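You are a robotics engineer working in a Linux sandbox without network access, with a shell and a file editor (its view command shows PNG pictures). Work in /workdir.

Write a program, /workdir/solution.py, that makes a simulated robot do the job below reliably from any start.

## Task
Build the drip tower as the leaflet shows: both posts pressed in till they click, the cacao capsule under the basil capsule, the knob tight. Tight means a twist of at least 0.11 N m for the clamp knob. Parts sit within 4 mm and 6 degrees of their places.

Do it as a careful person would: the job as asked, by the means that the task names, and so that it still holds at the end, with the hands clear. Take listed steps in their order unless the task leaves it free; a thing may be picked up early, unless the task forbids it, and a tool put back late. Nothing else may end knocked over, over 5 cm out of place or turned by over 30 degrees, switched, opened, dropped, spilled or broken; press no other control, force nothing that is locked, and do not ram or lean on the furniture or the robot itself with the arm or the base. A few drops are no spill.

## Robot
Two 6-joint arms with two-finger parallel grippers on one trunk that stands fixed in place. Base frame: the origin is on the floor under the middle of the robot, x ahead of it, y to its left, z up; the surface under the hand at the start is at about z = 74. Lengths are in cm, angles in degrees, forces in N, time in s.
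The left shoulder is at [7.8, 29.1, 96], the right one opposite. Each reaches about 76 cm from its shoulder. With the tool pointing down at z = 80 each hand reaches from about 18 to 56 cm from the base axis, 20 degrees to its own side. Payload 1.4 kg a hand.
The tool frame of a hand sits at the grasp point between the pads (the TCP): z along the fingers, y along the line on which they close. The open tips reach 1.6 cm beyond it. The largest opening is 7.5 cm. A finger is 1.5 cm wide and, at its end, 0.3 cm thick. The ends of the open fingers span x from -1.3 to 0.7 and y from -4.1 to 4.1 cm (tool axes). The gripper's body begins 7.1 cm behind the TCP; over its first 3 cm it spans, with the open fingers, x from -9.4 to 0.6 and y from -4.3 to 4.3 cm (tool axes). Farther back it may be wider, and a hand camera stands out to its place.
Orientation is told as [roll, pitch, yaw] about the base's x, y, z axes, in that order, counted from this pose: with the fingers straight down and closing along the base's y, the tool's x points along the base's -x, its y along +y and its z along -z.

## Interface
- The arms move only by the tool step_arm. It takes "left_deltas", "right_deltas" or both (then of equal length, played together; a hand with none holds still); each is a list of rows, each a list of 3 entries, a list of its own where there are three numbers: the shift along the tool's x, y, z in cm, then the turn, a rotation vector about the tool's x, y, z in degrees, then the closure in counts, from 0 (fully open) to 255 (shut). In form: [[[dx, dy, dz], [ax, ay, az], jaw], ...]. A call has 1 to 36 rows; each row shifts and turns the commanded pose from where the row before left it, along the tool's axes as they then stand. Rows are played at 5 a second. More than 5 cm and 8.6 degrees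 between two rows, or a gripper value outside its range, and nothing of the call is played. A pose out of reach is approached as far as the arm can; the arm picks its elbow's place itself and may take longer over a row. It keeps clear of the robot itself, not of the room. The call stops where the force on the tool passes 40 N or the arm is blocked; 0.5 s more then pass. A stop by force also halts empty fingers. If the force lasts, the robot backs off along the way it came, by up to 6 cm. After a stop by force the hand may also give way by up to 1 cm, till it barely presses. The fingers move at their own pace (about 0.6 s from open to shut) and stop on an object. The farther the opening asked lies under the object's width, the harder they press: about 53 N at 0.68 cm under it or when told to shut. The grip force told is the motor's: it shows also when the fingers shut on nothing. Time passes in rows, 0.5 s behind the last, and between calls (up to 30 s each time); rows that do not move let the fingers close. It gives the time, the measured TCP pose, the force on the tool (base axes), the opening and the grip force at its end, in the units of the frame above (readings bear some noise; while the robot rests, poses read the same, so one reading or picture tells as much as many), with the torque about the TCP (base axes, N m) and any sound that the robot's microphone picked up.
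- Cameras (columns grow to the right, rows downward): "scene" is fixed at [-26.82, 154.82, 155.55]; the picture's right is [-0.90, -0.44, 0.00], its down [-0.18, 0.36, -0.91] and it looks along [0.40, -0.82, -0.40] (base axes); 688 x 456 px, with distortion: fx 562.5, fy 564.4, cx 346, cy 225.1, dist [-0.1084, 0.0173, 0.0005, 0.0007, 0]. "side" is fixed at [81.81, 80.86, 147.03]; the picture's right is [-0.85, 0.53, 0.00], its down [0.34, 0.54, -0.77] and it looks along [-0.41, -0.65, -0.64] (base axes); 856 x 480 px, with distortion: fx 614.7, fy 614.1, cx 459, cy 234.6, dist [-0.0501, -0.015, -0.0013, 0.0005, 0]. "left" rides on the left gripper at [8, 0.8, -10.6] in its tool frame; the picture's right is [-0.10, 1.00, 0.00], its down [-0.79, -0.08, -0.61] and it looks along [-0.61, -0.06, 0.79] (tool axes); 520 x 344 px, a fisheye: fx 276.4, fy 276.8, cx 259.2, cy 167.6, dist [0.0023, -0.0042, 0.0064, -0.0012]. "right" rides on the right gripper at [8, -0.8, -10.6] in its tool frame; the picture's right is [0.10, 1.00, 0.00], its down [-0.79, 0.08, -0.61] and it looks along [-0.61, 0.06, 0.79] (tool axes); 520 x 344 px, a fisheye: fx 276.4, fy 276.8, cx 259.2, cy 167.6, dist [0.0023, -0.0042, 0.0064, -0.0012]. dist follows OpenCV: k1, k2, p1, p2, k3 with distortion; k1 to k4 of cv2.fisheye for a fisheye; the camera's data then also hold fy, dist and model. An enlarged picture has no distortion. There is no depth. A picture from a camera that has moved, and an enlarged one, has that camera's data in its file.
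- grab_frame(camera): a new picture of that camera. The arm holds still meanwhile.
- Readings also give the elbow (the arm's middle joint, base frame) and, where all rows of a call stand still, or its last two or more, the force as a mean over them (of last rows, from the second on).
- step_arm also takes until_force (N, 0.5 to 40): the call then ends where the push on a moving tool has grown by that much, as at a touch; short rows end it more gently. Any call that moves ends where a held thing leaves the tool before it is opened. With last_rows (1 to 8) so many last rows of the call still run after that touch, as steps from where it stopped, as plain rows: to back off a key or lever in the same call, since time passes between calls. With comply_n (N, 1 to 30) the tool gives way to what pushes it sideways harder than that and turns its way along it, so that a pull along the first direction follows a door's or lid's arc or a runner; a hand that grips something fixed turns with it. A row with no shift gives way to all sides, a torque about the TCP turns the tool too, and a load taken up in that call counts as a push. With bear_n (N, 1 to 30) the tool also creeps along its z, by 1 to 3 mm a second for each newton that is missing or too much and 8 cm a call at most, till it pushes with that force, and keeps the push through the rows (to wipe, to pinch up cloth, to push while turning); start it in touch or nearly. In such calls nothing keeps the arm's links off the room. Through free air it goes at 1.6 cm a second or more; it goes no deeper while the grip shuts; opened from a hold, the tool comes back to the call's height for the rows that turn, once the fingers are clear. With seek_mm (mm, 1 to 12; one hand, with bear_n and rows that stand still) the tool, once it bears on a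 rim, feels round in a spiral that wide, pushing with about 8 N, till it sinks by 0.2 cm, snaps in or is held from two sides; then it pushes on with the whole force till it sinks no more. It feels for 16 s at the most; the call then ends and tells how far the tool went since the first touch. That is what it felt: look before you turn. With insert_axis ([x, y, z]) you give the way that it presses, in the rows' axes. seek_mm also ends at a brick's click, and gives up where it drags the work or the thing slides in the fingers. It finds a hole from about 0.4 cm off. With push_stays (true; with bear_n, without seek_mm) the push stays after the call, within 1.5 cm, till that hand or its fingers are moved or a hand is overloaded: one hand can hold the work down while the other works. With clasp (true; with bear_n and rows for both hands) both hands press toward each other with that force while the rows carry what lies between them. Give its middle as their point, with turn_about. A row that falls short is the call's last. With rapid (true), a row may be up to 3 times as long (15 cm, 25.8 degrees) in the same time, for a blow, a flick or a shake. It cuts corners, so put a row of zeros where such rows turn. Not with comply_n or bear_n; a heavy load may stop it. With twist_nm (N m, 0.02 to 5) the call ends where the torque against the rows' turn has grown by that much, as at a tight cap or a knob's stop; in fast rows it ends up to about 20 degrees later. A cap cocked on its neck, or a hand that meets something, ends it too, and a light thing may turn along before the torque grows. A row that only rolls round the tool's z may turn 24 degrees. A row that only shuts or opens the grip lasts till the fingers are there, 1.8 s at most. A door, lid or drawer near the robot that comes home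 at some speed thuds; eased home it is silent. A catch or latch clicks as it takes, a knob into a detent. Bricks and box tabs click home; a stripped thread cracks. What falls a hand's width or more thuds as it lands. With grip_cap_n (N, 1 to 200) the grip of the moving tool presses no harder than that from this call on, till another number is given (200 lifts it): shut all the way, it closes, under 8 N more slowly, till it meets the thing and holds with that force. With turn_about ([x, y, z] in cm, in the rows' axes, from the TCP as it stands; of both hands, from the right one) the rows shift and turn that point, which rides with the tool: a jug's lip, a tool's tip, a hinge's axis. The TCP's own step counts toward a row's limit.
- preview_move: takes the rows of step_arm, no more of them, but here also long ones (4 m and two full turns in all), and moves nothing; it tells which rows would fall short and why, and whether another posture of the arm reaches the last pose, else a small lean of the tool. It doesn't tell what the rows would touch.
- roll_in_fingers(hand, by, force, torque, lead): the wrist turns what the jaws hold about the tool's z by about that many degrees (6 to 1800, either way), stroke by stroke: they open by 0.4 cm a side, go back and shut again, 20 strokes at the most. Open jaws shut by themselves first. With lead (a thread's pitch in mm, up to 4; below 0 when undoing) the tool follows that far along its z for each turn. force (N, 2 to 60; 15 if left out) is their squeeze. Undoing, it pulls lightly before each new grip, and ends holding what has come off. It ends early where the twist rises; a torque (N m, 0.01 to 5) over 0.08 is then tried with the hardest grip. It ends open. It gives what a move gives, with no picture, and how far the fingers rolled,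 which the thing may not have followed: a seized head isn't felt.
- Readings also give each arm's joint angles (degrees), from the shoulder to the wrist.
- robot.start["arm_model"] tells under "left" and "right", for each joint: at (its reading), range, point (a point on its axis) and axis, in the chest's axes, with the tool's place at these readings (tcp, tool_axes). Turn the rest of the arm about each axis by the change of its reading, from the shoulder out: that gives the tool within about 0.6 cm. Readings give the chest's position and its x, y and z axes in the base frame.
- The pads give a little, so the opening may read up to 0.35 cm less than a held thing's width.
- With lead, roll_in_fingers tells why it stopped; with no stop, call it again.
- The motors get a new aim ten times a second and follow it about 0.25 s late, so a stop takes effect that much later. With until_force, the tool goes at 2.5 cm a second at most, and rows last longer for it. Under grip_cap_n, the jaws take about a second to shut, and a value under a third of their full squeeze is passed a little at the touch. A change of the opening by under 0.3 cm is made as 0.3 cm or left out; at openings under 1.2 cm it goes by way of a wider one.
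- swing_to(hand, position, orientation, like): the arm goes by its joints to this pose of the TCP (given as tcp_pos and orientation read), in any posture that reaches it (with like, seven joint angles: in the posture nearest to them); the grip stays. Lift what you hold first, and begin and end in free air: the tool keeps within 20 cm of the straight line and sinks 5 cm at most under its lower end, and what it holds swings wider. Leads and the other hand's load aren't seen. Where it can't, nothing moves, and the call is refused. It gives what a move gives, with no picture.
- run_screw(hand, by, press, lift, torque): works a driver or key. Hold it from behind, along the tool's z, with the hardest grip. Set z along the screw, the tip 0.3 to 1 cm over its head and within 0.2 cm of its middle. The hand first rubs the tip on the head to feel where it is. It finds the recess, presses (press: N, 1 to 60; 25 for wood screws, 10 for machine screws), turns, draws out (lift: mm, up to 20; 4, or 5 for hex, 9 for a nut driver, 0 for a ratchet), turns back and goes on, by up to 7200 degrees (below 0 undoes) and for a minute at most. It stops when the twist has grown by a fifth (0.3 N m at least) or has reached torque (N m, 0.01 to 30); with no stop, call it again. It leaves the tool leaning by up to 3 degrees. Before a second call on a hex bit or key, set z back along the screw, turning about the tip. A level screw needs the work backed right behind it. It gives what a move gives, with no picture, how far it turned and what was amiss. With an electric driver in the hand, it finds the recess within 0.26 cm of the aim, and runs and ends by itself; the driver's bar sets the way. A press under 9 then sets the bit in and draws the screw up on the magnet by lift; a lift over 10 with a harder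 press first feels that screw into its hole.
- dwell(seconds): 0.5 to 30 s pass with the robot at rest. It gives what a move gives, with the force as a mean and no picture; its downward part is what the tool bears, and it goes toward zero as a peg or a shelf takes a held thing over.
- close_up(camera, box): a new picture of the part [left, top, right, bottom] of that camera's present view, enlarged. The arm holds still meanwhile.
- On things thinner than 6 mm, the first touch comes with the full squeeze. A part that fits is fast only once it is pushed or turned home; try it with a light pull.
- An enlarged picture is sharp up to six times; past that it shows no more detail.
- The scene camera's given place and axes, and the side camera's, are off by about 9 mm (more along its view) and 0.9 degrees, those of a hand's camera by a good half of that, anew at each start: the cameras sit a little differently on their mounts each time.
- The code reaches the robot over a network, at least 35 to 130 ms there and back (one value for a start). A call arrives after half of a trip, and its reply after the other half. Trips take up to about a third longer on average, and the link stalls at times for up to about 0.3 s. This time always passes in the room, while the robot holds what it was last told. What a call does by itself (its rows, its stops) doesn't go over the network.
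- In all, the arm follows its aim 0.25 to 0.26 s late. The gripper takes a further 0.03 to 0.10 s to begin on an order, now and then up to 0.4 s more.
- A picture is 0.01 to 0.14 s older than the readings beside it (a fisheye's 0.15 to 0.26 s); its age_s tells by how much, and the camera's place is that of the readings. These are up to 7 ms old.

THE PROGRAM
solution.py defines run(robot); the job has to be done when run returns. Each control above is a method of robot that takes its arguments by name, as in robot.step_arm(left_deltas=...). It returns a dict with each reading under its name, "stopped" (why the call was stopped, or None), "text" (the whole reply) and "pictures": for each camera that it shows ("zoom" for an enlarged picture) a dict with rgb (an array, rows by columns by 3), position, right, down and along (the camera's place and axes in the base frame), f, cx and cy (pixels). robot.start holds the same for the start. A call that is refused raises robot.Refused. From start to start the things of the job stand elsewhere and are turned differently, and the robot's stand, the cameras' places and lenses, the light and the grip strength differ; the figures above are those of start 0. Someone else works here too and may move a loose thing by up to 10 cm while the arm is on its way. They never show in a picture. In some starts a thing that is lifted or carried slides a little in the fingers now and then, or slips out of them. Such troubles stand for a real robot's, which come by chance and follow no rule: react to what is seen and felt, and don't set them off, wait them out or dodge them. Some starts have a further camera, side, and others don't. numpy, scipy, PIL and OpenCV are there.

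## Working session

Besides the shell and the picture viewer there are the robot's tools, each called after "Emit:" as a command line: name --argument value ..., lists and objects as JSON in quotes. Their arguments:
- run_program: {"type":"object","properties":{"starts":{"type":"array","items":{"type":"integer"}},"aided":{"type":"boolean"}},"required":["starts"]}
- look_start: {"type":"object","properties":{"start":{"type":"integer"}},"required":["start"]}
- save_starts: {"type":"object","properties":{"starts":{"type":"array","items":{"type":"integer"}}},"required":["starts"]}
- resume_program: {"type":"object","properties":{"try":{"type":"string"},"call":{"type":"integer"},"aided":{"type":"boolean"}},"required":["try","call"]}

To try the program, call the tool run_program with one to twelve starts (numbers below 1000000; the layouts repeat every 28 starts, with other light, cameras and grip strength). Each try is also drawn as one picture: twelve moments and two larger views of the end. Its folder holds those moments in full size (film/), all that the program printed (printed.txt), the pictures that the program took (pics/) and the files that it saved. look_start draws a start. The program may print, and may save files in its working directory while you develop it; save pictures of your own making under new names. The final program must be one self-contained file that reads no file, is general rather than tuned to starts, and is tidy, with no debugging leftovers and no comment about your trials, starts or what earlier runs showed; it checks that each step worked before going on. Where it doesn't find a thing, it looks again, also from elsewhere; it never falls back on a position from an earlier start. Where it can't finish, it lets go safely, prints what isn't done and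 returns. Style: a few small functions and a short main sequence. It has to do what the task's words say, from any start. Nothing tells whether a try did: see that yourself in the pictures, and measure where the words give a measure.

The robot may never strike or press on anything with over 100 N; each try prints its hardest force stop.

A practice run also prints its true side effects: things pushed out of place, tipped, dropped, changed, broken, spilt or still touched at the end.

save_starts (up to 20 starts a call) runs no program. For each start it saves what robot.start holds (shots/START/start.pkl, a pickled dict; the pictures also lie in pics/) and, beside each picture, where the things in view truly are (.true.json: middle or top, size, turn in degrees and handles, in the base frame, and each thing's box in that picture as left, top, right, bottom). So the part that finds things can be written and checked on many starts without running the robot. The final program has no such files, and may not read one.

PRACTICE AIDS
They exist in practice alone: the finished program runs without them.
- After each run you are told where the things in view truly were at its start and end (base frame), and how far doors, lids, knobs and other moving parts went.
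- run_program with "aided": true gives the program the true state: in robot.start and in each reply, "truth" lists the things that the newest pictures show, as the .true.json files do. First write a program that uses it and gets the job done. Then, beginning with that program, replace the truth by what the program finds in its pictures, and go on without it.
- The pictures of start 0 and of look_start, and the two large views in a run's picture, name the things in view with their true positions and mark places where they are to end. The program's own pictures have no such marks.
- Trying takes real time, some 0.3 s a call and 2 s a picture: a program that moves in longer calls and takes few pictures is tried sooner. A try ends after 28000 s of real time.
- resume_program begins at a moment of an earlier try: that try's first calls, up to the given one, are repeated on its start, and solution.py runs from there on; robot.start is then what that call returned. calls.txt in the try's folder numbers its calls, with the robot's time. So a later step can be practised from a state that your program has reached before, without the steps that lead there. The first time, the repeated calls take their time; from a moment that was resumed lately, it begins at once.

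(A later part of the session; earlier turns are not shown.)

```bash
cd /workdir; cat src/h_find.py src/h_propped.py src/i_look.py
```

```text
# ---------------------------------------------------------------- finding the things

SURVEY = [  # swing from the shoulder (outward), distance from it, height, the tool's turn beyond the swing, its tilt
    (28, 26, 96, 10, -4), (-5, 23, 94, -25, -10), (-45, 28, 96, 15, -3), (-48, 40, 100, 25, 8), (-30, 47, 100, -15, 18),
    (-22, 36, 101, 0, 14), (-8, 46, 99, 22, 15), (8, 36, 100, -15, 12), (20, 44, 100, -5, 16)]
UPPER_HALVES = (30, 0, 280, 230), (240, 0, 490, 230)
WHOLE_TABLE = (16, -64), (88, 72)
USUAL_SCORE = {FLASK: .76, GLASS: .82, RESERVOIR: .8, LID: .88, SPREADER: .9, KNOB: .9}
BROWN, GREEN, GOLD = ((.15, -1), (2, 2)), ((-2, .3), (-.1, 2)), ((-1, .3), (2, 2))  # ranges of tint beyond the table's
TINTS = {  # a ring on the part, a tint, and the least and the greatest share of the ring that has it
    CACAO: (ring(1.3, 2.1), BROWN, .2, 1), BASIL: (ring(1.3, 2.1), GREEN, .2, 1),
    RESERVOIR: (ring(3.1, 3.2), GOLD, .2, 1), GLASS: (ring(2.85, 3.7), GOLD, 0, .25)}


class TopView:
    """What several views show of level planes over a region of the table, with the known things left out."""
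    CELL, BORDER = .2, 120

    def __init__(self, views, region, known=()):
        self.origin = np.array(region[0], float)
        self.cells = (np.subtract(region[1], region[0]) / self.CELL / 8).astype(int) * 8
        self.sources, self.fields = [], {}
        for view in views:
            masks = [view.picture.mask(thing.shape.solids, inv(view.camera) @ thing.pose) for thing in known]
            self.sources.append((view.picture, view.camera, np.min([view.free] + masks, 0)))

    def place(self, row, column):
        return self.origin + self.CELL * np.array([row, column])

    def planes(self, height):
        """For each view, the plane at this height as an image (rows along x), and how much each cell counts."""
        grid = np.moveaxis(np.mgrid[3.5:self.cells[0]:8, 3.5:self.cells[1]:8], 0, -1) * self.CELL + self.origin
        points = np.dstack([grid, np.full(grid.shape[:2], TABLE + height)])
        for picture, camera, free in self.sources:
            seen = apply(inv(camera), points)
            maps = np.dstack([picture.pixels(seen), 1 / (1 + (norm(seen, axis=2) / 40) ** 6)]).astype(np.float32)
            u, v, weight = cv2.split(cv2.resize(maps, tuple(self.cells[::-1])))
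            yield cv2.remap(picture.smooth, u, v, cv2.INTER_LINEAR), weight * cv2.remap(free, u, v, cv2.INTER_NEAREST)

    def field(self, height):
        """The two layers of the views' mean edge field in the plane at this height, with an empty border."""
        if height not in self.fields:
            total, weights = 0, .05
            for image, weight in self.planes(height):
                total, weights = total + edge_field(image) * weight[..., None], weights + weight
            field = cv2.GaussianBlur(total / weights[..., None], (0, 0), .8)
            self.fields[height] = [np.pad(layer, self.BORDER) for layer in cv2.split(field)]
        return self.fields[height]

    def candidates(self, shape, count):
        """The poses on the table at which an upright shape's level edges show best."""
        level = np.abs(shape.directions[:, Z]) < .01
        yaws, stride = (np.arange(0, 360, 5), 2) if shape.symmetry < 4 else ([0], 1)
        points, directions, scores = shape.points[level][::stride], shape.directions[level][::stride], []
        for yaw in yaws:
            spots, tangents, score = apply(turn(Z, yaw), points), apply(turn(Z, yaw), directions), 0
            starts = np.round(spots[:, :2] / self.CELL).astype(int) + self.BORDER
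            for (i, j), z, (a, b) in zip(starts, spots[:, Z], doubled(tangents)):
                window = np.s_[i:i + self.cells[0]:stride, j:j + self.cells[1]:stride]
                score = score + a * self.field(round(z * 4) / 4)[0][window] - b * self.field(round(z * 4) / 4)[1][window]
            scores.append(score)
        which = np.argmax(scores, 0)
        return [shift(*self.place(stride * i, stride * j), TABLE) @ turn(Z, yaws[which[i, j]])
                for i, j in peaks(np.max(scores, 0), 11, count)]

    def busy_spots(self, count):
        """The places with the most edges, not counting long straight lines."""
        total, weights = 0, .05
        for image, weight in self.planes(2):
            field = edge_field(image, 3) * weight[..., None]
            lines = norm(cv2.GaussianBlur(field, (0, 0), 30), axis=2)
            total = total + cv2.GaussianBlur(norm(field, axis=2), (0, 0), 10) - 2 * lines
            weights = weights + cv2.blur(weight, (31, 31))
        return [self.place(i, j) for i, j in peaks(total / weights, 31, count)]


def peaks(image, size, count):
    rows, columns = np.nonzero(image == cv2.dilate(image, np.ones((size, size), np.uint8)))
    order = np.argsort(-image[rows, columns])[:count]
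    return zip(rows[order], columns[order])


def survey(arm, stray):
    """Views of the arm's side of the table: from each free place a whole picture and two enlarged ones."""
    views = []
    for swing, distance, height, extra, tilt in SURVEY + stray * arm.random.uniform(-1, 1, np.shape(SURVEY)) * [12, 4, 3, 15, 6]:
        place = shoulder(arm.side) @ turn(Z, swing * arm.side) @ shift(distance, 0, height - 96)
        T = place @ pointing(extra * arm.side, tilt)
        if joint_room(arm.joints_for(T)) > 3 and arm.room(arm.joints_for(T), arm.scene.obstacles(arm)) > 3:
            with suppress(Trouble):
                arm.travel(T)
                views += [arm.snap(box) for box in (None, *UPPER_HALVES)]
    arm.park()
    return views


def survey_all(scene, stray=0):
    for arm in scene.arms:
        arm.opening = FULL_OPENING
        arm.park()
    return [view for arm in scene.arms for view in survey(arm, stray)]


def wood_patches(view):
    """Poses for the base where a view shows a red-brown patch of about its size."""
    top = TopView([view], WHOLE_TABLE)
    image, weight = next(top.planes(2.95))
    tint = np.log(image[..., 0] + 5) - np.log(image[..., 2] + 5)
    for level in np.percentile(tint[weight > .1], 35) + [.2, .35, .5]:
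        wood = cv2.morphologyEx(((tint > level) & (weight > .02)).astype(np.uint8), cv2.MORPH_OPEN, np.ones((13, 13)))
        for contour in cv2.findContours(wood, cv2.RETR_EXTERNAL, cv2.CHAIN_APPROX_SIMPLE)[0]:
            middle, sides, angle = cv2.minAreaRect(contour[..., ::-1].copy())
            short, long = np.sort(sides) * top.CELL
            if 8 < short < 16 and 14 < long < 27:
                for yaw in np.array([0, 180]) + angle + 90 * (sides[0] < sides[1]):
                    yield shift(*top.place(*middle), TABLE) @ turn(Z, yaw)


def find_base(scene, views):
    """Looks for the base with one arm that is not calibrated yet."""
    base, fits = scene[BASE], []
    for view in views:
        for T in wood_patches(view):
            with view:
                guess, prior = inv(view.arm.camera) @ T, np.diag(spread(1.2, 2, 4, 4) ** 2)
                fit = Fit(view.picture, base.shape, guess, prior, scene.screens(view.arm, [base]))
            if fit.score > .65 and fit.count > 100 and (not base.known or abs(wrap(heading(T) - heading(base.T))) < 45):
                fits.append((fit.score ** 3 * fit.count, fit, view, T))
    if fits:
        _, fit, view, T = max(fits, key=lambda entry: entry[0])
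        with view:
            if not base.known:
                base.put(T, spread(20, 0, 0, 30))
            scene.absorb(view.arm, base, fit)


def review(scene, views, things):
    """Corrects the estimate by the things in each of the views. Returns the things' mean score."""
    fits = []
    for view in views:
        with view:
            fits += scene.watch(view.arm, view.picture, things).values()
    return mean_score(fits)


def mean_score(fits):
    return sum(fit.score * fit.count for fit in fits) / (1 + sum(fit.count for fit in fits if fit.count >= 10))


def tints(picture, pixels):
    """How much more red than green, and green than blue, the pixels are."""
    return -np.diff(np.log(picture.sample(pixels[None])[0] + 8), axis=1)


def table_tint(views):
    points = np.moveaxis(np.mgrid[30:60:2, -45:55:2, TABLE:TABLE + 1], 0, -1).reshape(-1, 3)
    samples = []
    for view in views:
        pixels = view.picture.pixels(apply(inv(view.camera), points))
        samples.append(tints(view.picture, pixels)[view.picture.shows(pixels) & (pixels[:, Y] < 120)])
    return np.median(np.vstack(samples), 0)


def right_colour(views, thing):
    if thing.name not in TINTS or (thing.name in CAPSULES and lean(thing.pose) > 45):
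        return True
    patch, (low, high), least, most = TINTS[thing.name]
    points = apply(thing.pose, patch)
    tint = np.array([tints(v.picture, v.picture.pixels(apply(inv(v.camera), points))) - v.arm.grey for v in views])
    return least <= ((tint > low) & (tint < high)).all(2).mean() <= most


def best_views(views, shape, T, count):
    """The views that show a shape at T largest and with little of it behind the fingers."""
    worth = []
    for view in views:
        points = apply(inv(view.camera) @ T, shape.skin)
        pixels = view.picture.pixels(points)
        column, row = pixels[view.picture.shows(pixels)].astype(int).T
        worth.append((view.free[row, column].sum() / len(points)) ** 2 * view.picture.focal[0] ** .5 / norm(points[0]))
    return [views[i] for i in np.argsort(worth)[::-1][:count] if worth[i] > .25 * max(worth)]


def suppose(scene, thing, T):
    """Takes a thing to rest on the table at about T; a rack with the parts still missing. Returns them all."""
    thing.put(T, spread(.3, .02, .2, 3) if lean(T) < 3 else spread(.4, .15, 3, 6))
    parts = [scene[name] for name in NESTS.get(thing.name, ()) if name in RACKED and not scene[name].known]
    for part in parts:
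        part.put(T @ NESTS[thing.name][part.name], spread(.1, .05, 1, 2), like=thing)
    return [thing] + parts


def judge(scene, views, thing, T):
    """How well the views together bear out that the thing is at about T; 1 is as well as usual."""
    views, usual = best_views(views, thing.shape, T, 4), USUAL_SCORE.get(thing.name, .95)
    if not views or overlaps(scene, thing, T):
        return 0
    with scene.belief.trial():
        group = suppose(scene, thing, T)
        score = review(scene, views, group) / usual
        if score > .7:
            score = review(scene, views, group) / usual
        return score * right_colour(views, thing) - .1 * (lean(T) > 170)


def overlaps(scene, thing, T):
    others, middle = scene.known([thing]), apply(T, thing.shape.bounds[0])
    if scene.nests(thing, T):
        return False
    if any(norm((apply(other.pose, solid.middle) - middle)[:2]) < 2
           for other in others if other.name not in BLOCKS for solid in other.shape.solids):
        return True
    return clearance(as_balls(apply(T, thing.shape.skin)), [(other.shape, other.pose) for other in others], False) < -.45


def accept_best(scene, views, guesses, least):
    """Of guesses (thing and pose), takes the convincing ones, best first. The next best are kept as hunches."""
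    scores = [judge(scene, views, thing, T) for thing, T in guesses]
    for i in np.argsort(scores)[::-1]:
        thing, T = guesses[i]
        if not thing.known and scores[i] > min(thing.hunch[0], least) and not overlaps(scene, thing, T):
            thing.hunch = scores[i], T
            if scores[i] > least:
                review(scene, best_views(views, thing.shape, T, 6), suppose(scene, thing, T))
                thing.hunch = 0, None


def resting_poses(shape):
    """The ways in which a shape can rest on the table, with its middle over the origin."""
    hull = ConvexHull(shape.skin[:, ::2])
    faces = norm(np.diff(hull.points[hull.simplices], axis=1)[:, 0], axis=1)
    leans = np.degrees(np.arctan2(hull.equations[:, 0], -hull.equations[:, 1]))[faces > 1.2].round()
    for T in turn(Y, np.unique(np.abs(np.r_[0, leans]))):
        T = shift(*-apply(T, shape.bounds[0])[:2], -apply(T, shape.skin)[:, Z].min()) @ T
        yield from turn(Z, np.arange(0, 360, 360 if abs(lean(T) - 90) > 85 and shape.symmetry > 4 else 15)) @ T


def spot_guesses(scene, views, thing, spots):
    """The poses in which the thing fits best near the spots."""
    fits, poses = [], [T for T in resting_poses(thing.shape) if lean(T) < 1 or thing.name not in BLOCKS]
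    for spot in spots:
        for view in best_views(views, thing.shape, shift(*spot, TABLE), 1):
            with scene.belief.trial(), view:
                for T in poses:
                    thing.put(shift(*spot, TABLE) @ T, spread(1.2, .1, 2 * (lean(T) > 1), 7))
                    fit = scene.fit(view.arm, view.picture, thing)
                    fits.append((fit.score * (fit.count > 30) + .1 * (lean(T) < 1), view.arm.camera @ fit.T))
    return [(thing, T) for _, T in sorted(fits, key=lambda entry: -entry[0])[:12]]


def upright_guesses(top, things):
    return [(thing, T @ flip) for thing in things if not thing.known for T in top.candidates(thing.shape, 8)
            for flip in turn(Z, [0, 180][:1 + (thing.name == POST_RACK)])]


def find(scene, views, things, region):
    """Looks for the things in a region of the views: upright first, then fallen over."""
    whole = [view for view in views if view.picture.fisheye is not None]
    for least in (.93, .87):
        accept_best(scene, views, upright_guesses(TopView(whole, region, scene.known()), things), least)
    for thing in things:
        if not thing.known:
            top = TopView(whole, region, scene.known())
            spots = top.busy_spots(int(top.cells.prod() ** .5 / 30))
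            accept_best(scene, views, upright_guesses(top, [thing]) + spot_guesses(scene, views, thing, spots), .82)


def learn_scene(scene, views):
    """Calibrates both arms on the base, ties the frame of the room to it, and finds all other things."""
    for arm in scene.arms:
        own = [view for view in views if view.arm is arm and view.picture.fisheye is not None]
        for view in own[:2]:
            with view:
                scene.watch_fingers(arm, view.picture)
        find_base(scene, own)
        arm.grey = table_tint(own)
    if scene[BASE].known:
        review(scene, [view for view in views if view.picture.fisheye is not None] * 2, [scene[BASE]])
        scene.belief.update(lambda: (np.zeros(6), scene[BASE].slopes()), 1e-6 * np.eye(6))
        find(scene, views, [t for t in scene.things.values() if not t.known and t.name not in RACKED], WHOLE_TABLE)
        review(scene, views, scene.known())


# ---------------------------------------------------------------- finding a part that leans on another thing or lies on it

class Relief(TopView):
    """How high the low things reach, and the edges round and over them that are not their own."""
    LAYER = .25

    def __init__(self, scene, views, region):
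        blocks = [thing for thing in scene.known() if thing.name in BLOCKS]
        super().__init__(views, region, scene.known(blocks))
        for (picture, camera, free), block in itertools.product(self.sources, blocks):
            T = inv(camera) @ block.pose
            points, directions = visible_edges(picture, block.shape, T, [(block.shape, T, -.03)])
            ends = [picture.pixels(apply(T, points + length * directions)) for length in (-.7, .7)]
            cv2.polylines(free, list(np.stack(ends, 1).round().astype(np.int32)), False, 0, 5)
        self.edges = np.array([self.field(height) for height in np.arange(0, 10, self.LAYER)])
        self.ground = np.zeros(self.edges.shape[2:])
        solids = [apply(thing.pose, solid.vertices) for thing in scene.known() for solid in thing.shape.solids]
        for points in sorted(solids, key=lambda points: points[:, Z].max()):
            if (height := points[:, Z].max() - TABLE) < 5:
                cv2.fillConvexPoly(self.ground, cv2.convexHull(self.cell(points)[::-1].T.copy()), height)

    def cell(self, points):
        cells = ((points[..., :2] - self.origin) / self.CELL + self.BORDER).round()
        return np.moveaxis(cells.clip(0, self.cells + 2 * self.BORDER - 1).astype(np.int32), -1, 0)

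    def settle(self, shape, poses):
        """The poses raised or lowered till the shape touches what is under it."""
        skin = apply(poses, shape.skin)
        return shift(z=(TABLE + self.ground[tuple(self.cell(skin))] - skin[..., Z]).max(1)) @ poses

    def scores(self, shape, poses, edges):
        """How well the shape's edges show at each of the poses."""
        stride = 1 + len(shape.points) // 70
        points = apply(poses, shape.points[::stride])
        x, y, _ = np.moveaxis(poses[:, :3, :3] @ shape.directions[::stride].T, 1, 0)
        (i, j), k = self.cell(points), ((points[..., Z] - TABLE) / self.LAYER).round().astype(int).clip(0, len(edges) - 1)
        return (edges[k, 0, i, j] * (x * x - y * y) - edges[k, 1, i, j] * 2 * x * y).mean(1)


def scatter(shape, poses, random, scale):
    """The poses shifted and tumbled about the shape's middle."""
    moves = shift(*random.normal(0, 1.5 * scale, (3, len(poses))))
    moves[:, :3, :3] = Rotation.from_rotvec(random.normal(0, 20 * DEG * scale, (len(poses), 3))).as_matrix()
    return poses @ shift(*shape.bounds[0]) @ moves @ shift(*-shape.bounds[0])


def propped_guesses(scene, views, thing, region):
    """Strews the part over the region, and then ever closer round the poses in which it shows best."""
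    relief = Relief(scene, [view for view in views if view.picture.fisheye is not None], region)
    shape, random, rests = thing.shape, np.random.default_rng(0), np.array(list(resting_poses(thing.shape)))
    poses = shift(*random.uniform(*region, (100000, 2)).T) @ random.choice(rests, 100000)
    for scale, apart in (1, 1.5), (.5, 1.5), (.3, 1.5), (.15, 1.5), (.1, 2.5):
        edges = gaussian_filter(relief.edges, scale * np.array([2.5, 0, 3, 3]))
        batches = [relief.settle(shape, scatter(shape, batch, random, scale)) for batch in np.array_split(poses, 20)]
        ranked = np.vstack(batches)[np.argsort(-np.hstack([relief.scores(shape, batch, edges) for batch in batches]))]
        keys = np.c_[apply(ranked, shape.bounds[0][None])[:, 0, :2], 3.2 * ranked[:, :3, Z]] / apart
        best = ranked[np.sort(np.unique(keys.round(), axis=0, return_index=True)[1])]
        poses = np.repeat(best[:400], 50, 0)
    return [(thing, T) for T in best[:60]]


# ---------------------------------------------------------------- close looks

class Lost(Trouble):
    """A thing is not where it was seen last."""

    def __init__(self, thing):
        super().__init__(f'the {thing.name} is not where it was')
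        self.thing = thing


def zoom(arm, point, radius):
    """A view enlarged to a ball round the point."""
    seen = apply(inv(arm.camera), point)
    centre = arm.lens.pixels(seen)
    half = np.clip(1.15 * radius / norm(seen) * arm.lens.focal[0], 55, 170)
    centre = centre.clip(half + 1, arm.lens.size - half - 1)
    return arm.snap(np.r_[centre - half, centre + half])


def look(arm, point, radius, things, thorough=False):
    """Corrects the estimate by a close look at the things and whatever else is round the point. Returns the fits."""
    scene, picture = arm.scene, zoom(arm, point, radius).picture
    near = [thing for thing in scene.known(things) if norm(thing.middle - point) < radius + thing.shape.bounds[1] + 3]
    for _ in range(2):
        fits = scene.watch(arm, picture, things + near, things * thorough)
        if mean_score(fits.values()) > SEEN:
            break
        scene.belief.loosen(arm.wobble, 4 * arm.WOBBLE)
    return fits


def is_seen(thing, fit):
    return fit.score > max(.64 * USUAL_SCORE.get(thing.name, .95), SEEN)


def viewpoint(arm, point, things, avoid=(), tilt=35, ranges=(9, 13, 19)):
    """A free pose from which the arm sees the things round the point, across the lines of sight in avoid."""
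    scene = arm.scene
    azimuths, tilts, distances = (a.ravel() for a in np.meshgrid(np.arange(-150, 151, 10), np.arange(-5, 66, 10), ranges))
    tools = shift(*point) @ pointing(azimuths, tilts) @ shift((distances - 9) / 2, 0, -distances)
    q, eyes = arm.joints_for(tools), apply(tools, arm.mount.T[None, :3, 3])[:, 0]
    sights = (point - eyes) / norm(point - eyes, axis=1, keepdims=True)
    costs = ((tilts - tilt) / 30) ** 2 + distances / 10 + norm((q - arm.q) * TRAVEL, axis=1) / 100
    costs += sum(3 * (sights @ line / norm(line)) ** 4 for line in avoid)
    usable = np.flatnonzero(joint_room(q) > 6)
    usable = usable[arm.room(q[usable], scene.obstacles(arm)) > 3]
    if not len(usable):
        raise Trouble(f'the {arm.name} arm finds no place to look from')
    usable = usable[np.argsort(costs[usable])[:40]]
    screens = [(shape, T, -.05) for shape, T in scene.obstacles(arm)]
    for thing in things:
        points = apply(thing.pose, thing.shape.points)
        points = points[np.argsort(norm(points - point, axis=1))[:50]]
        costs[usable] += [4 * hidden(points, eye, screens).mean() for eye in eyes[usable]]
    return tools[usable[np.argmin(costs[usable])]]


def nearest_arm(scene, point):
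    return min(scene.arms, key=lambda arm: bool(arm.held) * 100 + norm(arm.root.T[:2, 3] - point[:2]))


def views_round(arm, thing, point):
    """Whole and enlarged views of the table round the point where a thing was, from three places."""
    views, sights, arm.opening = [], [], FULL_OPENING
    arm.other.park()
    for _ in range(3):
        arm.travel(viewpoint(arm, point, [thing], sights, tilt=10, ranges=(15, 20, 26)))
        views += [arm.snap(), zoom(arm, point, 12), zoom(arm, point, 6)]
        sights.append(point - arm.camera[:3, 3])
    return views


def check_neighbours(scene, views):
    """Forgets the loose things that no longer show where the views should show them."""
    for thing in scene.known(scene.tower):
        clear = [v for v in best_views(views, thing.shape, thing.pose, 3) if norm(v.camera[:3, 3] - thing.middle) < 40]
        fits = []
        for view in clear:
            with view:
                fits.append(scene.fit(view.arm, view.picture, thing))
        fits = [fit for fit in fits if fit.count > .3 * len(thing.shape.points)]
        if fits and not thing.holder and not any(is_seen(thing, fit) for fit in fits):
            thing.known = False


def search_views(scene, views, region):
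    """Looks in a region of the views for all that is missing."""
    check_neighbours(scene, views)
    missing = [thing for thing in scene.things.values() if not thing.known]
    accept_best(scene, views, [(thing, P) for thing in missing for P in scene.nests(thing)], .85)
    find(scene, views, missing, region)


def search_round(scene, thing, guesses=()):
    """Looks closely round the thing's last place. Guesses that other views have led to need to convince less."""
    point = np.r_[thing.middle[:2], TABLE + 2]
    with suppress(Trouble):
        views, region = views_round(nearest_arm(scene, point), thing, point), (point[:2] - 15, point[:2] + 15)
        search_views(scene, views, region)
        if not thing.known and thing.name not in BLOCKS:
            accept_best(scene, views, propped_guesses(scene, views, thing, region), .85)
        accept_best(scene, views, guesses, .74)


def search(scene, thing):
    """Finds a thing: round its last place, then all over the table, and each time also where it has seemed to be."""
    for wide in (False, True):
        if wide and not thing.known:
            search_views(scene, survey_all(scene, stray=1), WHOLE_TABLE)
        elif not wide and thing.middle[X] > 15:
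            search_round(scene, thing)
        if not thing.known and thing.hunch[0] > .55:
            thing.T, thing.hunch = thing.hunch[1], (0, None)
            search_round(scene, thing, [(thing, thing.T)])
    if not thing.known:
        raise Trouble(f'the {thing.name} cannot be found')
```

```bash
cd /workdir; cat src/j_grasp.py src/k_handle.py src/l_base.py
```

```text
# ---------------------------------------------------------------- choosing grasps

def grip(z, width, x=0, azimuth=0, out=0):
    """How far down a part the fingertips go, and how wide it is there; its z stays in the hand's middle plane."""
    return shift(x, 0, z) @ turn(Z, azimuth) @ shift(y=out), width


def pinch(tilt):
    """The tool at a tilt, with the lowest point of its fingertips level with the origin."""
    return shift(z=.37 * np.abs(np.cos(tilt * DEG)) + .7 * np.abs(np.sin(tilt * DEG))) @ pointing(0, tilt) @ inv(PAD)


def arm_grips(neck):
    return [grip(.2, 1.7, neck, azimuth) for azimuth in (0, 180)] + [grip(.3, 3.1, 0, azimuth) for azimuth in (90, -90)]


def ring_grips(radius):
    return [grip(.2, .73, ARM_REACH, azimuth, out) for azimuth in range(0, 360, 20) for out in (radius, -radius)
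            if out * np.sin(azimuth * DEG) < 2]


GRIPS = {  # the squeeze and the grips
    FLASK: (25, [grip(2.1, 5.7), grip(5.5, 3.1)]), FUNNEL: (20, [grip(2, 4.9)]), GLASS: (25, [grip(4.85, 5.14)]),
    RESERVOIR: (25, [grip(4.55, 5.72), grip(5.55, 5.72)]), FILTER: (25, [grip(5.8, .5)]), CACAO: (15, [grip(.95, 4.28)]),
    BASIL: (15, [grip(.95, 4.28)]), SPREADER: (20, [grip(.75, 5.15)]), LID: (20, [grip(.75, 5.7)]),
    KNOB: (30, [grip(1.3, 3)]), NEEDLE: (20, [grip(6.8, 1.65)]), SMALL_ARM: (60, arm_grips(3.4)),
    LARGE_ARM: (60, arm_grips(3.2)), LONG_POST: (60, [grip(z, 2.7) for z in (6.4, 8.9, 11.4)]),
    SHORT_POST: (60, [grip(z, 2.7) for z in (5.4, 7.9)])}
ROUGH_GRIPS = {SMALL_ARM: ring_grips(3.1), LARGE_ARM: ring_grips(3.4)}  # good enough for a move on the table
TILTS = np.r_[-10:60:5, 60:121:10]
STAND_OFF = 7
Grasp = namedtuple('Grasp', 'cost arm T width')  # T is the tool's pose in the part's frame


def alike(shape):
    """The turns that leave a shape as it is."""
    return turn(Z, np.arange(shape.symmetry) * 360 / shape.symmetry)


def opening_for(width):
    return min(max(width + 1.7, 2.6), FULL_OPENING)


def over_table(balls):
    """How far the fingers are over the table; the rest of the hand is to stay 0.7 cm higher."""
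    return (balls[..., Z] - balls[..., 3] - TABLE - .7 * (balls[..., 3] > 0)).min(-1)


def grasp_costs(arm, thing, P, grasps, width, rise, obstacles):
    """How awkward it is to take or leave the thing at P with each of the grasps; inf where it can't be done.

    Once the thing is in the hand, less room is asked for.
    """
    tools, spare = P @ grasps, -.3 if thing.holder else .15
    q = arm.joints_for(np.array([tools, tools @ shift(z=-3), tools @ shift(z=-STAND_OFF), shift(z=rise) @ tools]))
    room, costs = joint_room(q).min(0), np.full(grasps.shape[:-2], np.inf)
    usable = room > (.5 if thing.holder else 4)
    if usable.any():
        q = q[:, usable]
        balls = arm.balls(q, opening_for(width))
        gaps = clearance(balls, obstacles, False).min(0)
        if not thing.holder:
            gaps = np.minimum(gaps, 2 * clearance(balls[:3], [(thing.shape, P)], False).min(0))
        over = over_table(balls[0])
        strain = ((q[0, :, 4] - 90) / 50) ** 2 + (q[0, :, 5] / 100) ** 2 + ((180 - lean(tools[usable]) - 15) / 35) ** 2
        tightness = .5 / np.maximum(gaps, .1) + 12 / room[usable] + 40 * (.05 - over).clip(0)
        costs[usable] = np.where((gaps > spare) & (over > min(spare, 0) - .1), strain + tightness, np.inf)
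    return costs


def rise_from(scene, thing, P):
    """How far the thing has to be lifted from P to come free."""
    heights = np.arange(2, 13)
    free = clearance(carry(shift(z=heights) @ P, as_balls(thing.shape.skin)), scene.furniture([thing])) > 1
    return heights[free.argmax()]


def ways_to_take(scene, thing, grips, obstacles, P=None):
    """The best grasp for each arm, grip and tilt by which the thing can be taken.

    Those that hide it from the camera, or were tried before, rank lower.
    """
    P = thing.pose if P is None else P
    ways, rise = [], rise_from(scene, thing, P)
    tilts = TILTS if lean(P) < 20 else np.r_[TILTS, -TILTS[TILTS > 10]]
    for arm, (place, width) in itertools.product(scene.arms, grips):
        grasps = alike(thing.shape) @ place @ pinch(tilts[:, None])
        costs = grasp_costs(arm, thing, P, grasps, width, rise, obstacles)
        eyes = (P @ grasps @ shift(z=-2.5) @ arm.mount.T)[costs < np.inf, :3, 3]
        costs[costs < np.inf] += 1.5 * hidden(eyes, apply(P, thing.shape.bounds[0]), [(*entry, 0) for entry in obstacles])
        for T in scene.tried:
            costs += 3 * (norm((P @ grasps - T) * [1, 1, 1, .2], axis=(2, 3)) < .6)
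        ways += [Grasp(row.min(), arm, T[row.argmin()], width) for row, T in zip(costs, grasps) if row.min() < np.inf]
    return sorted(ways, key=lambda way: way.cost)


def plan_transfer(scene, thing, ways, P):
    """Of the ways to take the thing, the best one by which it can also be lowered to P."""
    best, obstacles, rise = Grasp(np.inf, None, None, 0), scene.furniture([thing]), rise_from(scene, thing, P) + 1
    for way in ways:
        if way.cost < best.cost:
            cost = way.cost + grasp_costs(way.arm, thing, P, alike(thing.shape) @ way.T, way.width, rise, obstacles).min()
            best = min(best, way._replace(cost=cost), key=lambda plan: plan.cost)
    return best if best.arm else None


def best_turn(arm, thing, P, rise):
    """Of the turns that leave the held thing as it is, the one that suits the hand best at P."""
    turns = alike(thing.shape)
    costs = grasp_costs(arm, thing, P, turns @ inv(thing.T), arm.width, rise, arm.scene.furniture())
    if not np.isfinite(costs).any():
        raise Trouble(f'the {thing.name} cannot be set down as it is held')
    return turns[costs.argmin()]


def rest_ways(thing, outward):
    """How the thing may rest on spots that lie in these directions from a shoulder, and what speaks against each way.

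    Best is upright and turned as the tower needs; a fallen thing may also lie across, where a hand can right it.
    """
    yaws = [] if thing.name in SLENDER else range(-135, 136, 15) if thing.shape.symmetry == 1 else [0]
    ways = [(abs(yaw) / 15, turn(Z, 180 + yaw + 0 * outward)) for yaw in yaws]
    if thing.holder:
        return ways + [(30, pointing(outward + azimuth, 10) @ thing.T) for azimuth in (-40, 0, 40)]
    poses = [T for T in resting_poses(thing.shape) if 45 < lean(T) < 135 and T[X, Z] > 0 and abs(T[Y, Z]) < .01]
    if poses and lean(thing.pose) > 10:
        lying = min(poses, key=lambda T: apply(T, thing.shape.bounds[0])[Z])
        ways += [(6 + abs(abs(yaw) - 105) / 8, turn(Z, outward + yaw) @ lying) for yaw in range(-165, 166, 30)]
    return ways


def rest_places(scene, thing, keep_out):
    """Free places, best first: in a rack, else on the table, near and roomy."""
    x, y = np.mgrid[34:53:3, -44:47:3].reshape(2, -1)
    rays = x - shoulder(1)[X, 3], y - np.copysign(shoulder(1)[Y, 3], y)
    places, skin = [], thing.shape.skin
    for cost, way in rest_ways(thing, np.degrees(np.arctan2(*rays[::-1]))):
        middles = apply(way, thing.shape.bounds[0][None])[:, 0]
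        poses = shift(x - middles[:, X], y - middles[:, Y], TABLE - apply(way[0], skin)[:, Z].min()) @ way
        balls = carry(poses, np.c_[skin, np.full(len(skin), 2)])
        gaps = 2 + clearance(balls, scene.furniture([thing]) + keep_out, False)
        moves = np.hypot(x - thing.middle[X], y - thing.middle[Y])
        same = (moves < 5) & (np.abs(poses - thing.pose)[:, :3, Z].max(1) < .3) & (lean(thing.pose) > 10)
        costs = cost + 12 / np.maximum(gaps, .1) + moves / 15 + np.abs(np.hypot(*rays) - 38) / 8
        costs += 20 * ((balls[..., X].min(1) < 29) | same)
        places += [(costs[i], poses[i]) for i in np.argsort(costs)[:25] if gaps[i] > 2]
    nests = [] if scene.nests(thing, thing.pose) else scene.nests(thing)
    return nests + [P for _, P in sorted(places, key=lambda place: place[0])]


# ---------------------------------------------------------------- taking and leaving a part

SLIP = spread(.15, .15, 2, 2)


def sight(arm, thing, sigma):
    """A close look at a thing that may have moved by about sigma, and a wider one if it is not there nor hidden."""
    for wider in (False, True):
        thing.shake(sigma * (1 + 3 * wider))
        fit = look(arm, thing.middle, thing.shape.bounds[1] + 1.5 + 2 * wider, [thing], wider)[thing]
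        if is_seen(thing, fit) or fit.count < 10:
            return
    raise Lost(thing)


def is_wedged(arm, glass):
    """Whether a glass fits a picture best with its foot well under the table's top."""
    scene, eye, picture = arm.scene, arm.camera[:3, 3], zoom(arm, glass.middle, 6).picture
    line, fits = glass.pose[:3, 3] + 5 * glass.pose[:3, Z] - eye, [scene.fit(arm, picture, glass)]
    for depth in (2, 3.3):
        with scene.belief.trial():
            glass.put(shift(*eye + line * (TABLE + 5 - depth - eye[Z]) / line[Z] - 5 * UP), spread(.6, .3, 1, 0))
            fits.append(scene.fit(arm, picture, glass, thorough=True))
    return (arm.camera @ max(fits, key=lambda fit: fit.score * (fit.count > 30)).T)[Z, 3] < TABLE - 1


def reach_for(thing, grasp):
    """Brings the open fingers round the thing."""
    arm = grasp.arm
    arm.scene.tried.append(thing.pose @ grasp.T)
    arm.other.park()
    arm.opening = opening_for(grasp.width)
    arm.travel(thing.pose @ grasp.T @ shift(z=-STAND_OFF))
    sight(arm, thing, spread(.15, .02, .3, 2) if lean(thing.pose) < 4 else SLIP)
    if thing.name in BEAKERS and is_wedged(arm, thing):
        arm.scene.forget(thing)
        raise Trouble(f'the {thing.name} is wedged, and must not be forced')
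    arm.aim(thing.pose @ grasp.T @ shift(z=-2.5), 1.5)
    sight(arm, thing, spread(.03, .01, .1, .3))
    arm.aim(thing.pose @ grasp.T @ shift(z=-.9), .6)
    arm.slide(thing.pose @ grasp.T, .4)


def close_on(thing, grasp, force):
    grasp.arm.grip(force)
    if not -.5 < grasp.arm.width - grasp.width < .35:
        raise Lost(thing)


def take(thing, grasp):
    """Picks the thing up and lifts it free."""
    arm = grasp.arm
    reach_for(thing, grasp)
    close_on(thing, grasp, GRIPS[thing.name][0])
    thing.origin, arm.scene.clicked = thing.pose, False
    thing.put(thing.pose, spread(.1, .05, 1, 1.5), like=thing, holder=arm)
    lift_free(arm)
    sight(arm, thing, SLIP / 2)


def lift_free(arm):
    arm.slide(shift(z=rise_from(arm.scene, arm.held, arm.held.pose)) @ arm.pose, .7)


def let_go(arm, width):
    """Opens the hand and draws it back."""
    arm.relax()
    if thing := arm.held:
        thing.put(thing.pose, spread(.06, .06, .7, .7), like=thing)
    arm.set_opening(opening_for(width))
    ways = arm.pose @ shift(z=-np.arange(0, STAND_OFF + 1))
    arm.slide(ways[np.minimum.accumulate(joint_room(arm.joints_for(ways)) > 1).sum() - 1])


def lower(arm, P, up, most, least=3):
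    """Lowers the held thing along up till it bears on P with the least force. Returns how far above P it stays.

    Where it sticks on the way, it is wiggled, and pressed with the most force at most.
    """
    thing, force, step = arm.held, 0, .4

    def height():
        return (thing.pose - P)[:3, 3] @ up
    while force <= most and height() > -.6 and (height() > .25 or force < least):
        before = height()
        arm.slide(shift(*(before - step) * up) @ P @ inv(thing.T), .3, arm.load(P[:3, 3], -force * up))
        if force > 2 and before - height() < step / 2:
            arm.wiggle(thing.pose[:3, 3], .3 + force / 30, 3 * (thing.shape.symmetry < 24))
        stuck = before - height() < step / 2
        force, step = (force + 1.5, .3) if stuck else (max(force - 1.5, 0), np.clip(height(), .3, min(step + .1, 1)))
    return height()


def put_down(arm, P):
    """Sets the held thing down at P, on the table or in a rack. A beaker is not pressed on its nozzle."""
    scene, thing = arm.scene, arm.held
    rise, nested = rise_from(scene, thing, P), scene.nests(thing, P)
    P = P @ best_turn(arm, thing, P, rise + 1)
    arm.travel(shift(z=rise + 1) @ P @ inv(thing.T))
    for _ in range(3):
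        with suppress(Lost):
            sight(arm, thing, SLIP)
        if nested:
            look(arm, thing.pose[:3, 3], 8, [thing])
            P[:3, 3] = scene.nests(thing)[0][:3, 3]
        arm.aim(shift(z=rise - 1.2) @ P @ inv(thing.T), .6)
        if lower(arm, P, UP, *((6, 3) if nested else (3, 3 * (thing.name not in BEAKERS)))) < .8:
            let_go(arm, arm.width)
            return sight(arm, thing, SLIP)
        arm.slide(shift(z=rise) @ P @ inv(thing.T), .6)
    raise Trouble(f'the {thing.name} does not come to rest')


def put_back(arm):
    """Sets the held thing down where it came from, or else on a free place."""
    scene, thing = arm.scene, arm.held
    arm.relax()
    with suppress(Trouble):
        lift_free(arm)
    arm.other.park()
    for P in scene.nests(thing) + [thing.origin] + rest_places(scene, thing, []):
        if plan_transfer(scene, thing, [Grasp(0, arm, inv(thing.T), arm.width)], P):
            return put_down(arm, P)
    raise Trouble(f'there is no place for the {thing.name}')


def clear_hands(scene):
    """After a move that has failed, gets both hands empty and clear."""
    for arm in scene.arms:
        arm.rest(1)
        if arm.held and arm.width < .25:
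            scene.forget(arm.held)
        if arm.held:
            put_back(arm)
        elif not arm.opening or arm.room(arm.q, scene.furniture()) < 1:
            let_go(arm, arm.width)


def burden(scene, thing):
    """A loose thing that leans over this one, if there is any."""
    lifted = carry(shift(z=np.arange(1, 5)) @ thing.pose, as_balls(thing.shape.skin))
    return next((other for other in scene.loose([thing]) if lean(other.pose) > 10 and other.middle[Z] > thing.middle[Z] + 1
                 and clearance(lifted, [(other.shape, other.pose)], False).min() < .5), None)


def set_aside(scene, thing, keep_out=()):
    """Moves a loose thing to a free and handy place, or else a neighbour that is in the way."""
    if other := burden(scene, thing):
        return set_aside(scene, other, keep_out)
    grips = GRIPS[thing.name][1] + ROUGH_GRIPS.get(thing.name, [])
    ways = ways_to_take(scene, thing, grips, scene.furniture([thing]))
    for P in rest_places(scene, thing, list(keep_out))[:200] if ways else ():
        if grasp := plan_transfer(scene, thing, ways, P):
            take(thing, grasp)
            return put_down(grasp.arm, P)
    for other in sorted(scene.loose([thing]), key=lambda other: norm(other.middle - thing.middle))[:3]:
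        if len(ways_to_take(scene, thing, grips, scene.furniture([thing, other]))) > len(ways):
            return set_aside(scene, other, [*keep_out, (Shape().solid(ring(9, -5), ring(9, 5)), shift(*thing.middle))])
    if apply(thing.pose, thing.shape.skin)[:, Z].max() > TABLE + 3.5:
        raise Trouble(f'the {thing.name} cannot be taken from where it is')
    pull_nearer(scene, thing, grips)


# ---------------------------------------------------------------- drawing the base into the reach of both arms

BASE_GOAL, BASE_LEEWAY = np.array([39, -4, 180]), np.array([2.5, 4, 9])
BASE_METRIC = np.array([1, 1, 9 * DEG])  # weighs x, y and yaw as friction does


def wall_holds(x, y, azimuth, width, tilts, cost):
    """Pinches of the wall between a hollow of the base and its outside, with the fingertips 0.6 cm down."""
    return [Grasp(cost + ((tilt - 10) / 25) ** 2, None, shift(x, y, 2.4) @ turn(Z, side) @ shift(-.7 * np.cos(2 * tilt * DEG))
                  @ pointing(0, tilt) @ shift(-.7, 0, -1.45), width) for side in (azimuth, azimuth + 180) for tilt in tilts]


BASE_HOLDS = wall_holds(8.25, 0, 90, 3.5, range(0, 41, 5), 1.5) + wall_holds(-7.86, 0, 90, 4.28, range(30, 51, 5), 4)
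for edge in (1, -1):
    BASE_HOLDS += wall_holds(RECESS_X, 4.4 * edge, 0, 2.8, range(0, 41, 5), 1)
    BASE_HOLDS += wall_holds(SOCKET_X, 3.26 * edge, 0, 5.08, range(30, 51, 5), 4)


def flat_pose(place):
    return shift(place[..., 0], place[..., 1], TABLE) @ turn(Z, place[..., 2])


def flat_place(thing):
    return np.r_[thing.pose[:2, 3], heading(thing.pose) % 360]


def base_gaps(places, thing):
    """How near the base comes to the thing at each of its places (x, y, yaw)."""
    points = apply(thing.pose, thing.shape.skin)
    local = apply(inv(flat_pose(places)), points[points[:, Z] < TABLE + 8][::2])
    return norm((np.abs(local[..., :2]) - [10, 5.8]).clip(0), axis=-1).min(-1)


def wear(ways, holds):
    """How much each cm of the ways loosens each of the holds. A slanted pinch bears little twist."""
    moves, tools = np.gradient(ways, axis=-2), np.array([hold.T for hold in holds])
    moves = apply(turn(Z, -ways[..., 2]), (moves / norm(moves * BASE_METRIC, axis=-1, keepdims=True))[..., None, :])[..., 0, :]
    torques = moves @ [tools[:, Y, 3], -tools[:, X, 3], np.full(len(holds), BASE_METRIC[2] ** 2 / DEG)]
    slants = np.clip((160 - lean(tools)) / 10, 0, 1)
    return .8 * slants + (torques / [hold.width for hold in holds] / (4 - 3.2 * slants)) ** 4


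def towed(start, holds, random, count):
    """Ways of ten places along which the base trails after one of the holds, when that is pulled toward the robot."""
    points = np.array([hold.T[:, 3] for hold in holds])[random.integers(len(holds), size=count), :, None]
    pulls = apply(turn(Z, random.uniform(130, 230, count)), np.array([[1, 0, 0]]))[:, 0]
    steps, places = random.uniform(.5, 2, (count, 1)), [np.tile(start, (count, 1))]
    for _ in range(9):
        levers = (turn(Z, places[-1][:, 2]) @ points)[:, :3, 0]
        moves = np.c_[pulls[:, :2], np.cross(levers, pulls)[:, Z] * DEG / BASE_METRIC[2] ** 2]
        places.append(places[-1] + steps * moves / norm(moves * BASE_METRIC, axis=1, keepdims=True))
    return np.array(places)


def drag_ways(start, holds, random):
    """Many ways of twenty places from the start to near the goal, and what speaks against each."""
    offsets = random.uniform(-1, 1, (3000, 3)) * BASE_LEEWAY
    goals = BASE_GOAL + offsets
    vias = start + (goals - start) * random.uniform(-.2, 1.2, goals.shape).clip(0, 1) + random.normal(0, [3, 5, 20], goals.shape)
    vias[:, 0] = vias[:, 0].clip(34, max(start[0], 45))
    first = np.concatenate([np.linspace(start, vias[:2500], 10), towed(start, holds, random, 500)], 1)
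    ways = np.concatenate([first, np.linspace(first[-1], goals, 11)[1:]]).swapaxes(0, 1)
    steps = norm(np.gradient(ways, axis=1) * BASE_METRIC, axis=2)
    early = steps * np.exp(-steps.cumsum(1) / 8) / 8
    costs = steps.sum(1) / 22 + norm(offsets / BASE_LEEWAY, axis=1) / 2 + 100 * (ways[..., 0].min(1) < min(start[0], 34) - 1)
    return ways, costs + (early[..., None] * wear(ways, holds) ** .5).sum(1).min(1)


def plan_drag(scene):
    """A way for the base (rows of x, y, yaw) that passes the racks, and the loose things that are in that way."""
    base, loose, blocks = scene[BASE], scene.loose(), {}
    holds = [hold for hold in BASE_HOLDS if any(joint_room(arm.joints_for(base.pose @ hold.T)) > 4 for arm in scene.arms)]
    ways, costs = drag_ways(flat_place(base), holds or BASE_HOLDS, np.random.default_rng(0))
    for thing in scene.known([base]):
        gaps = base_gaps(ways, thing)
        need = np.minimum(np.linspace(gaps[0, 0] - .3, gaps[0, 0] + 6, 20), np.r_[[2] * 19, 3])
        blocks[thing] = (gaps < need).any(1)
        costs += blocks[thing] * (100 if thing not in loose else 3 if thing.name in BEAKERS else 1)
    for best in np.argsort(costs)[:40]:
        if costs[best] < 100 and plan_stroke(scene, ways[best], loose):
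            return ways[best], [thing for thing in blocks if blocks[thing][best]]
    raise Trouble('there is no free way for the base')


def fine(way):
    """The way in steps of at most 1 cm."""
    along = np.r_[0, norm(np.diff(way, axis=0) * BASE_METRIC, axis=1).cumsum()]
    return np.array([np.interp(np.linspace(0, along[-1], int(along[-1]) + 2), along, c) for c in way.T]).T


def plan_stroke(scene, way, without=()):
    """The hold by which the base can follow most of the way, and that part of the way."""
    plans, way, obstacles = [], fine(way), scene.furniture([scene[BASE], *without])
    for arm, (hold, worn) in itertools.product(scene.arms, zip(BASE_HOLDS, wear(way, BASE_HOLDS).cumsum(0).T)):
        tools = flat_pose(way[:max(np.sum(worn < 14), 5)]) @ hold.T
        q = arm.joints_for(np.array([tools[0] @ shift(z=-5), shift(z=1.2) @ tools[0], *tools]))
        usable = np.minimum.accumulate(joint_room(q) > np.arange(len(q)).clip(3, 10))
        if usable[2]:
            usable[usable] = clearance(arm.balls(q[usable], opening_for(hold.width)), obstacles) > 1
            count = np.minimum.accumulate(usable).sum() - 2
            if count >= min(4, len(way)):
                cost = hold.cost + 10 / joint_room(q[2]) + worn[count - 1] / count
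                plans.append((min(count, 25) / cost, hold._replace(arm=arm), way[:count]))
    return max(plans, key=lambda plan: plan[0], default=[0])[1:]


def draw_along(base, hold, way):
    """Draws the held base along the way, a centimetre at a time, with no more force than it takes."""
    arm, force = hold.arm, 6
    for _ in range(len(way) + 12):
        place = flat_place(base)
        move = way[min(norm((way - place) * BASE_METRIC, axis=1).argmin() + 3, len(way) - 1)] - place
        length = norm(move * BASE_METRIC)
        if length < 1 or force > 26 or abs(arm.width - hold.width) > .6 or abs(base.pose[Z, 3] - TABLE) > .8:
            return
        x, y, torque = force * move / length * BASE_METRIC ** 2 / [1, 1, DEG]
        load = arm.load(base.middle, (x, y, 0), (0, 0, torque)) + arm.load(arm.pose[:3, 3], (0, 0, -3 - .15 * force))
        arm.push(flat_pose(place + move / length) @ inv(base.T), load)
        force += np.clip(2.5 - 2.5 * norm((flat_place(base) - place) * BASE_METRIC), -2, 2)


def drag(base, hold, way):
    """Pinches the base by a wall and draws it along the way."""
    arm = hold.arm
    arm.other.park()
    arm.opening = hold.width + 1.1
    arm.travel(base.pose @ hold.T @ shift(z=-5))
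    sight(arm, base, spread(.15, 0, 0, 1))
    arm.aim(shift(z=1.2) @ base.pose @ hold.T)
    arm.push(shift(z=-.2) @ base.pose @ hold.T, arm.load(arm.pose[:3, 3], (0, 0, -4)), .3)
    arm.grip(60)
    base.put(base.pose, spread(.1, 0, 0, 1), like=base, holder=arm)
    with suppress(Trouble):
        draw_along(base, hold, way)
    arm.relax()
    base.put(flat_pose(flat_place(base)), spread(.7, 0, 0, 5))
    let_go(arm, hold.width)
    sight(arm, base, spread(.3, 0, 0, 2))


def base_is_near(scene):
    return (np.abs(flat_place(scene[BASE]) - BASE_GOAL) < BASE_LEEWAY + 1.5 / BASE_METRIC).all()


def bring_base_nearer(scene):
    """One move toward having the base in place: a thing out of its way, a stroke, or a thing out of the hand's way."""
    base, (way, blockers) = scene[BASE], plan_drag(scene)
    swept = [(base.shape, T) for T in flat_pose(way[::-2])]
    if blockers:
        return set_aside(scene, min(blockers, key=lambda thing: thing.middle[X]), swept)
    if plan := plan_stroke(scene, way):
        return drag(base, *plan)
    nearest = min(scene.loose(), key=lambda thing: (not plan_stroke(scene, way, [thing]), norm(thing.middle - base.middle)))
    set_aside(scene, nearest, swept + [(base.shape, shift(-20) @ base.pose)])
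```

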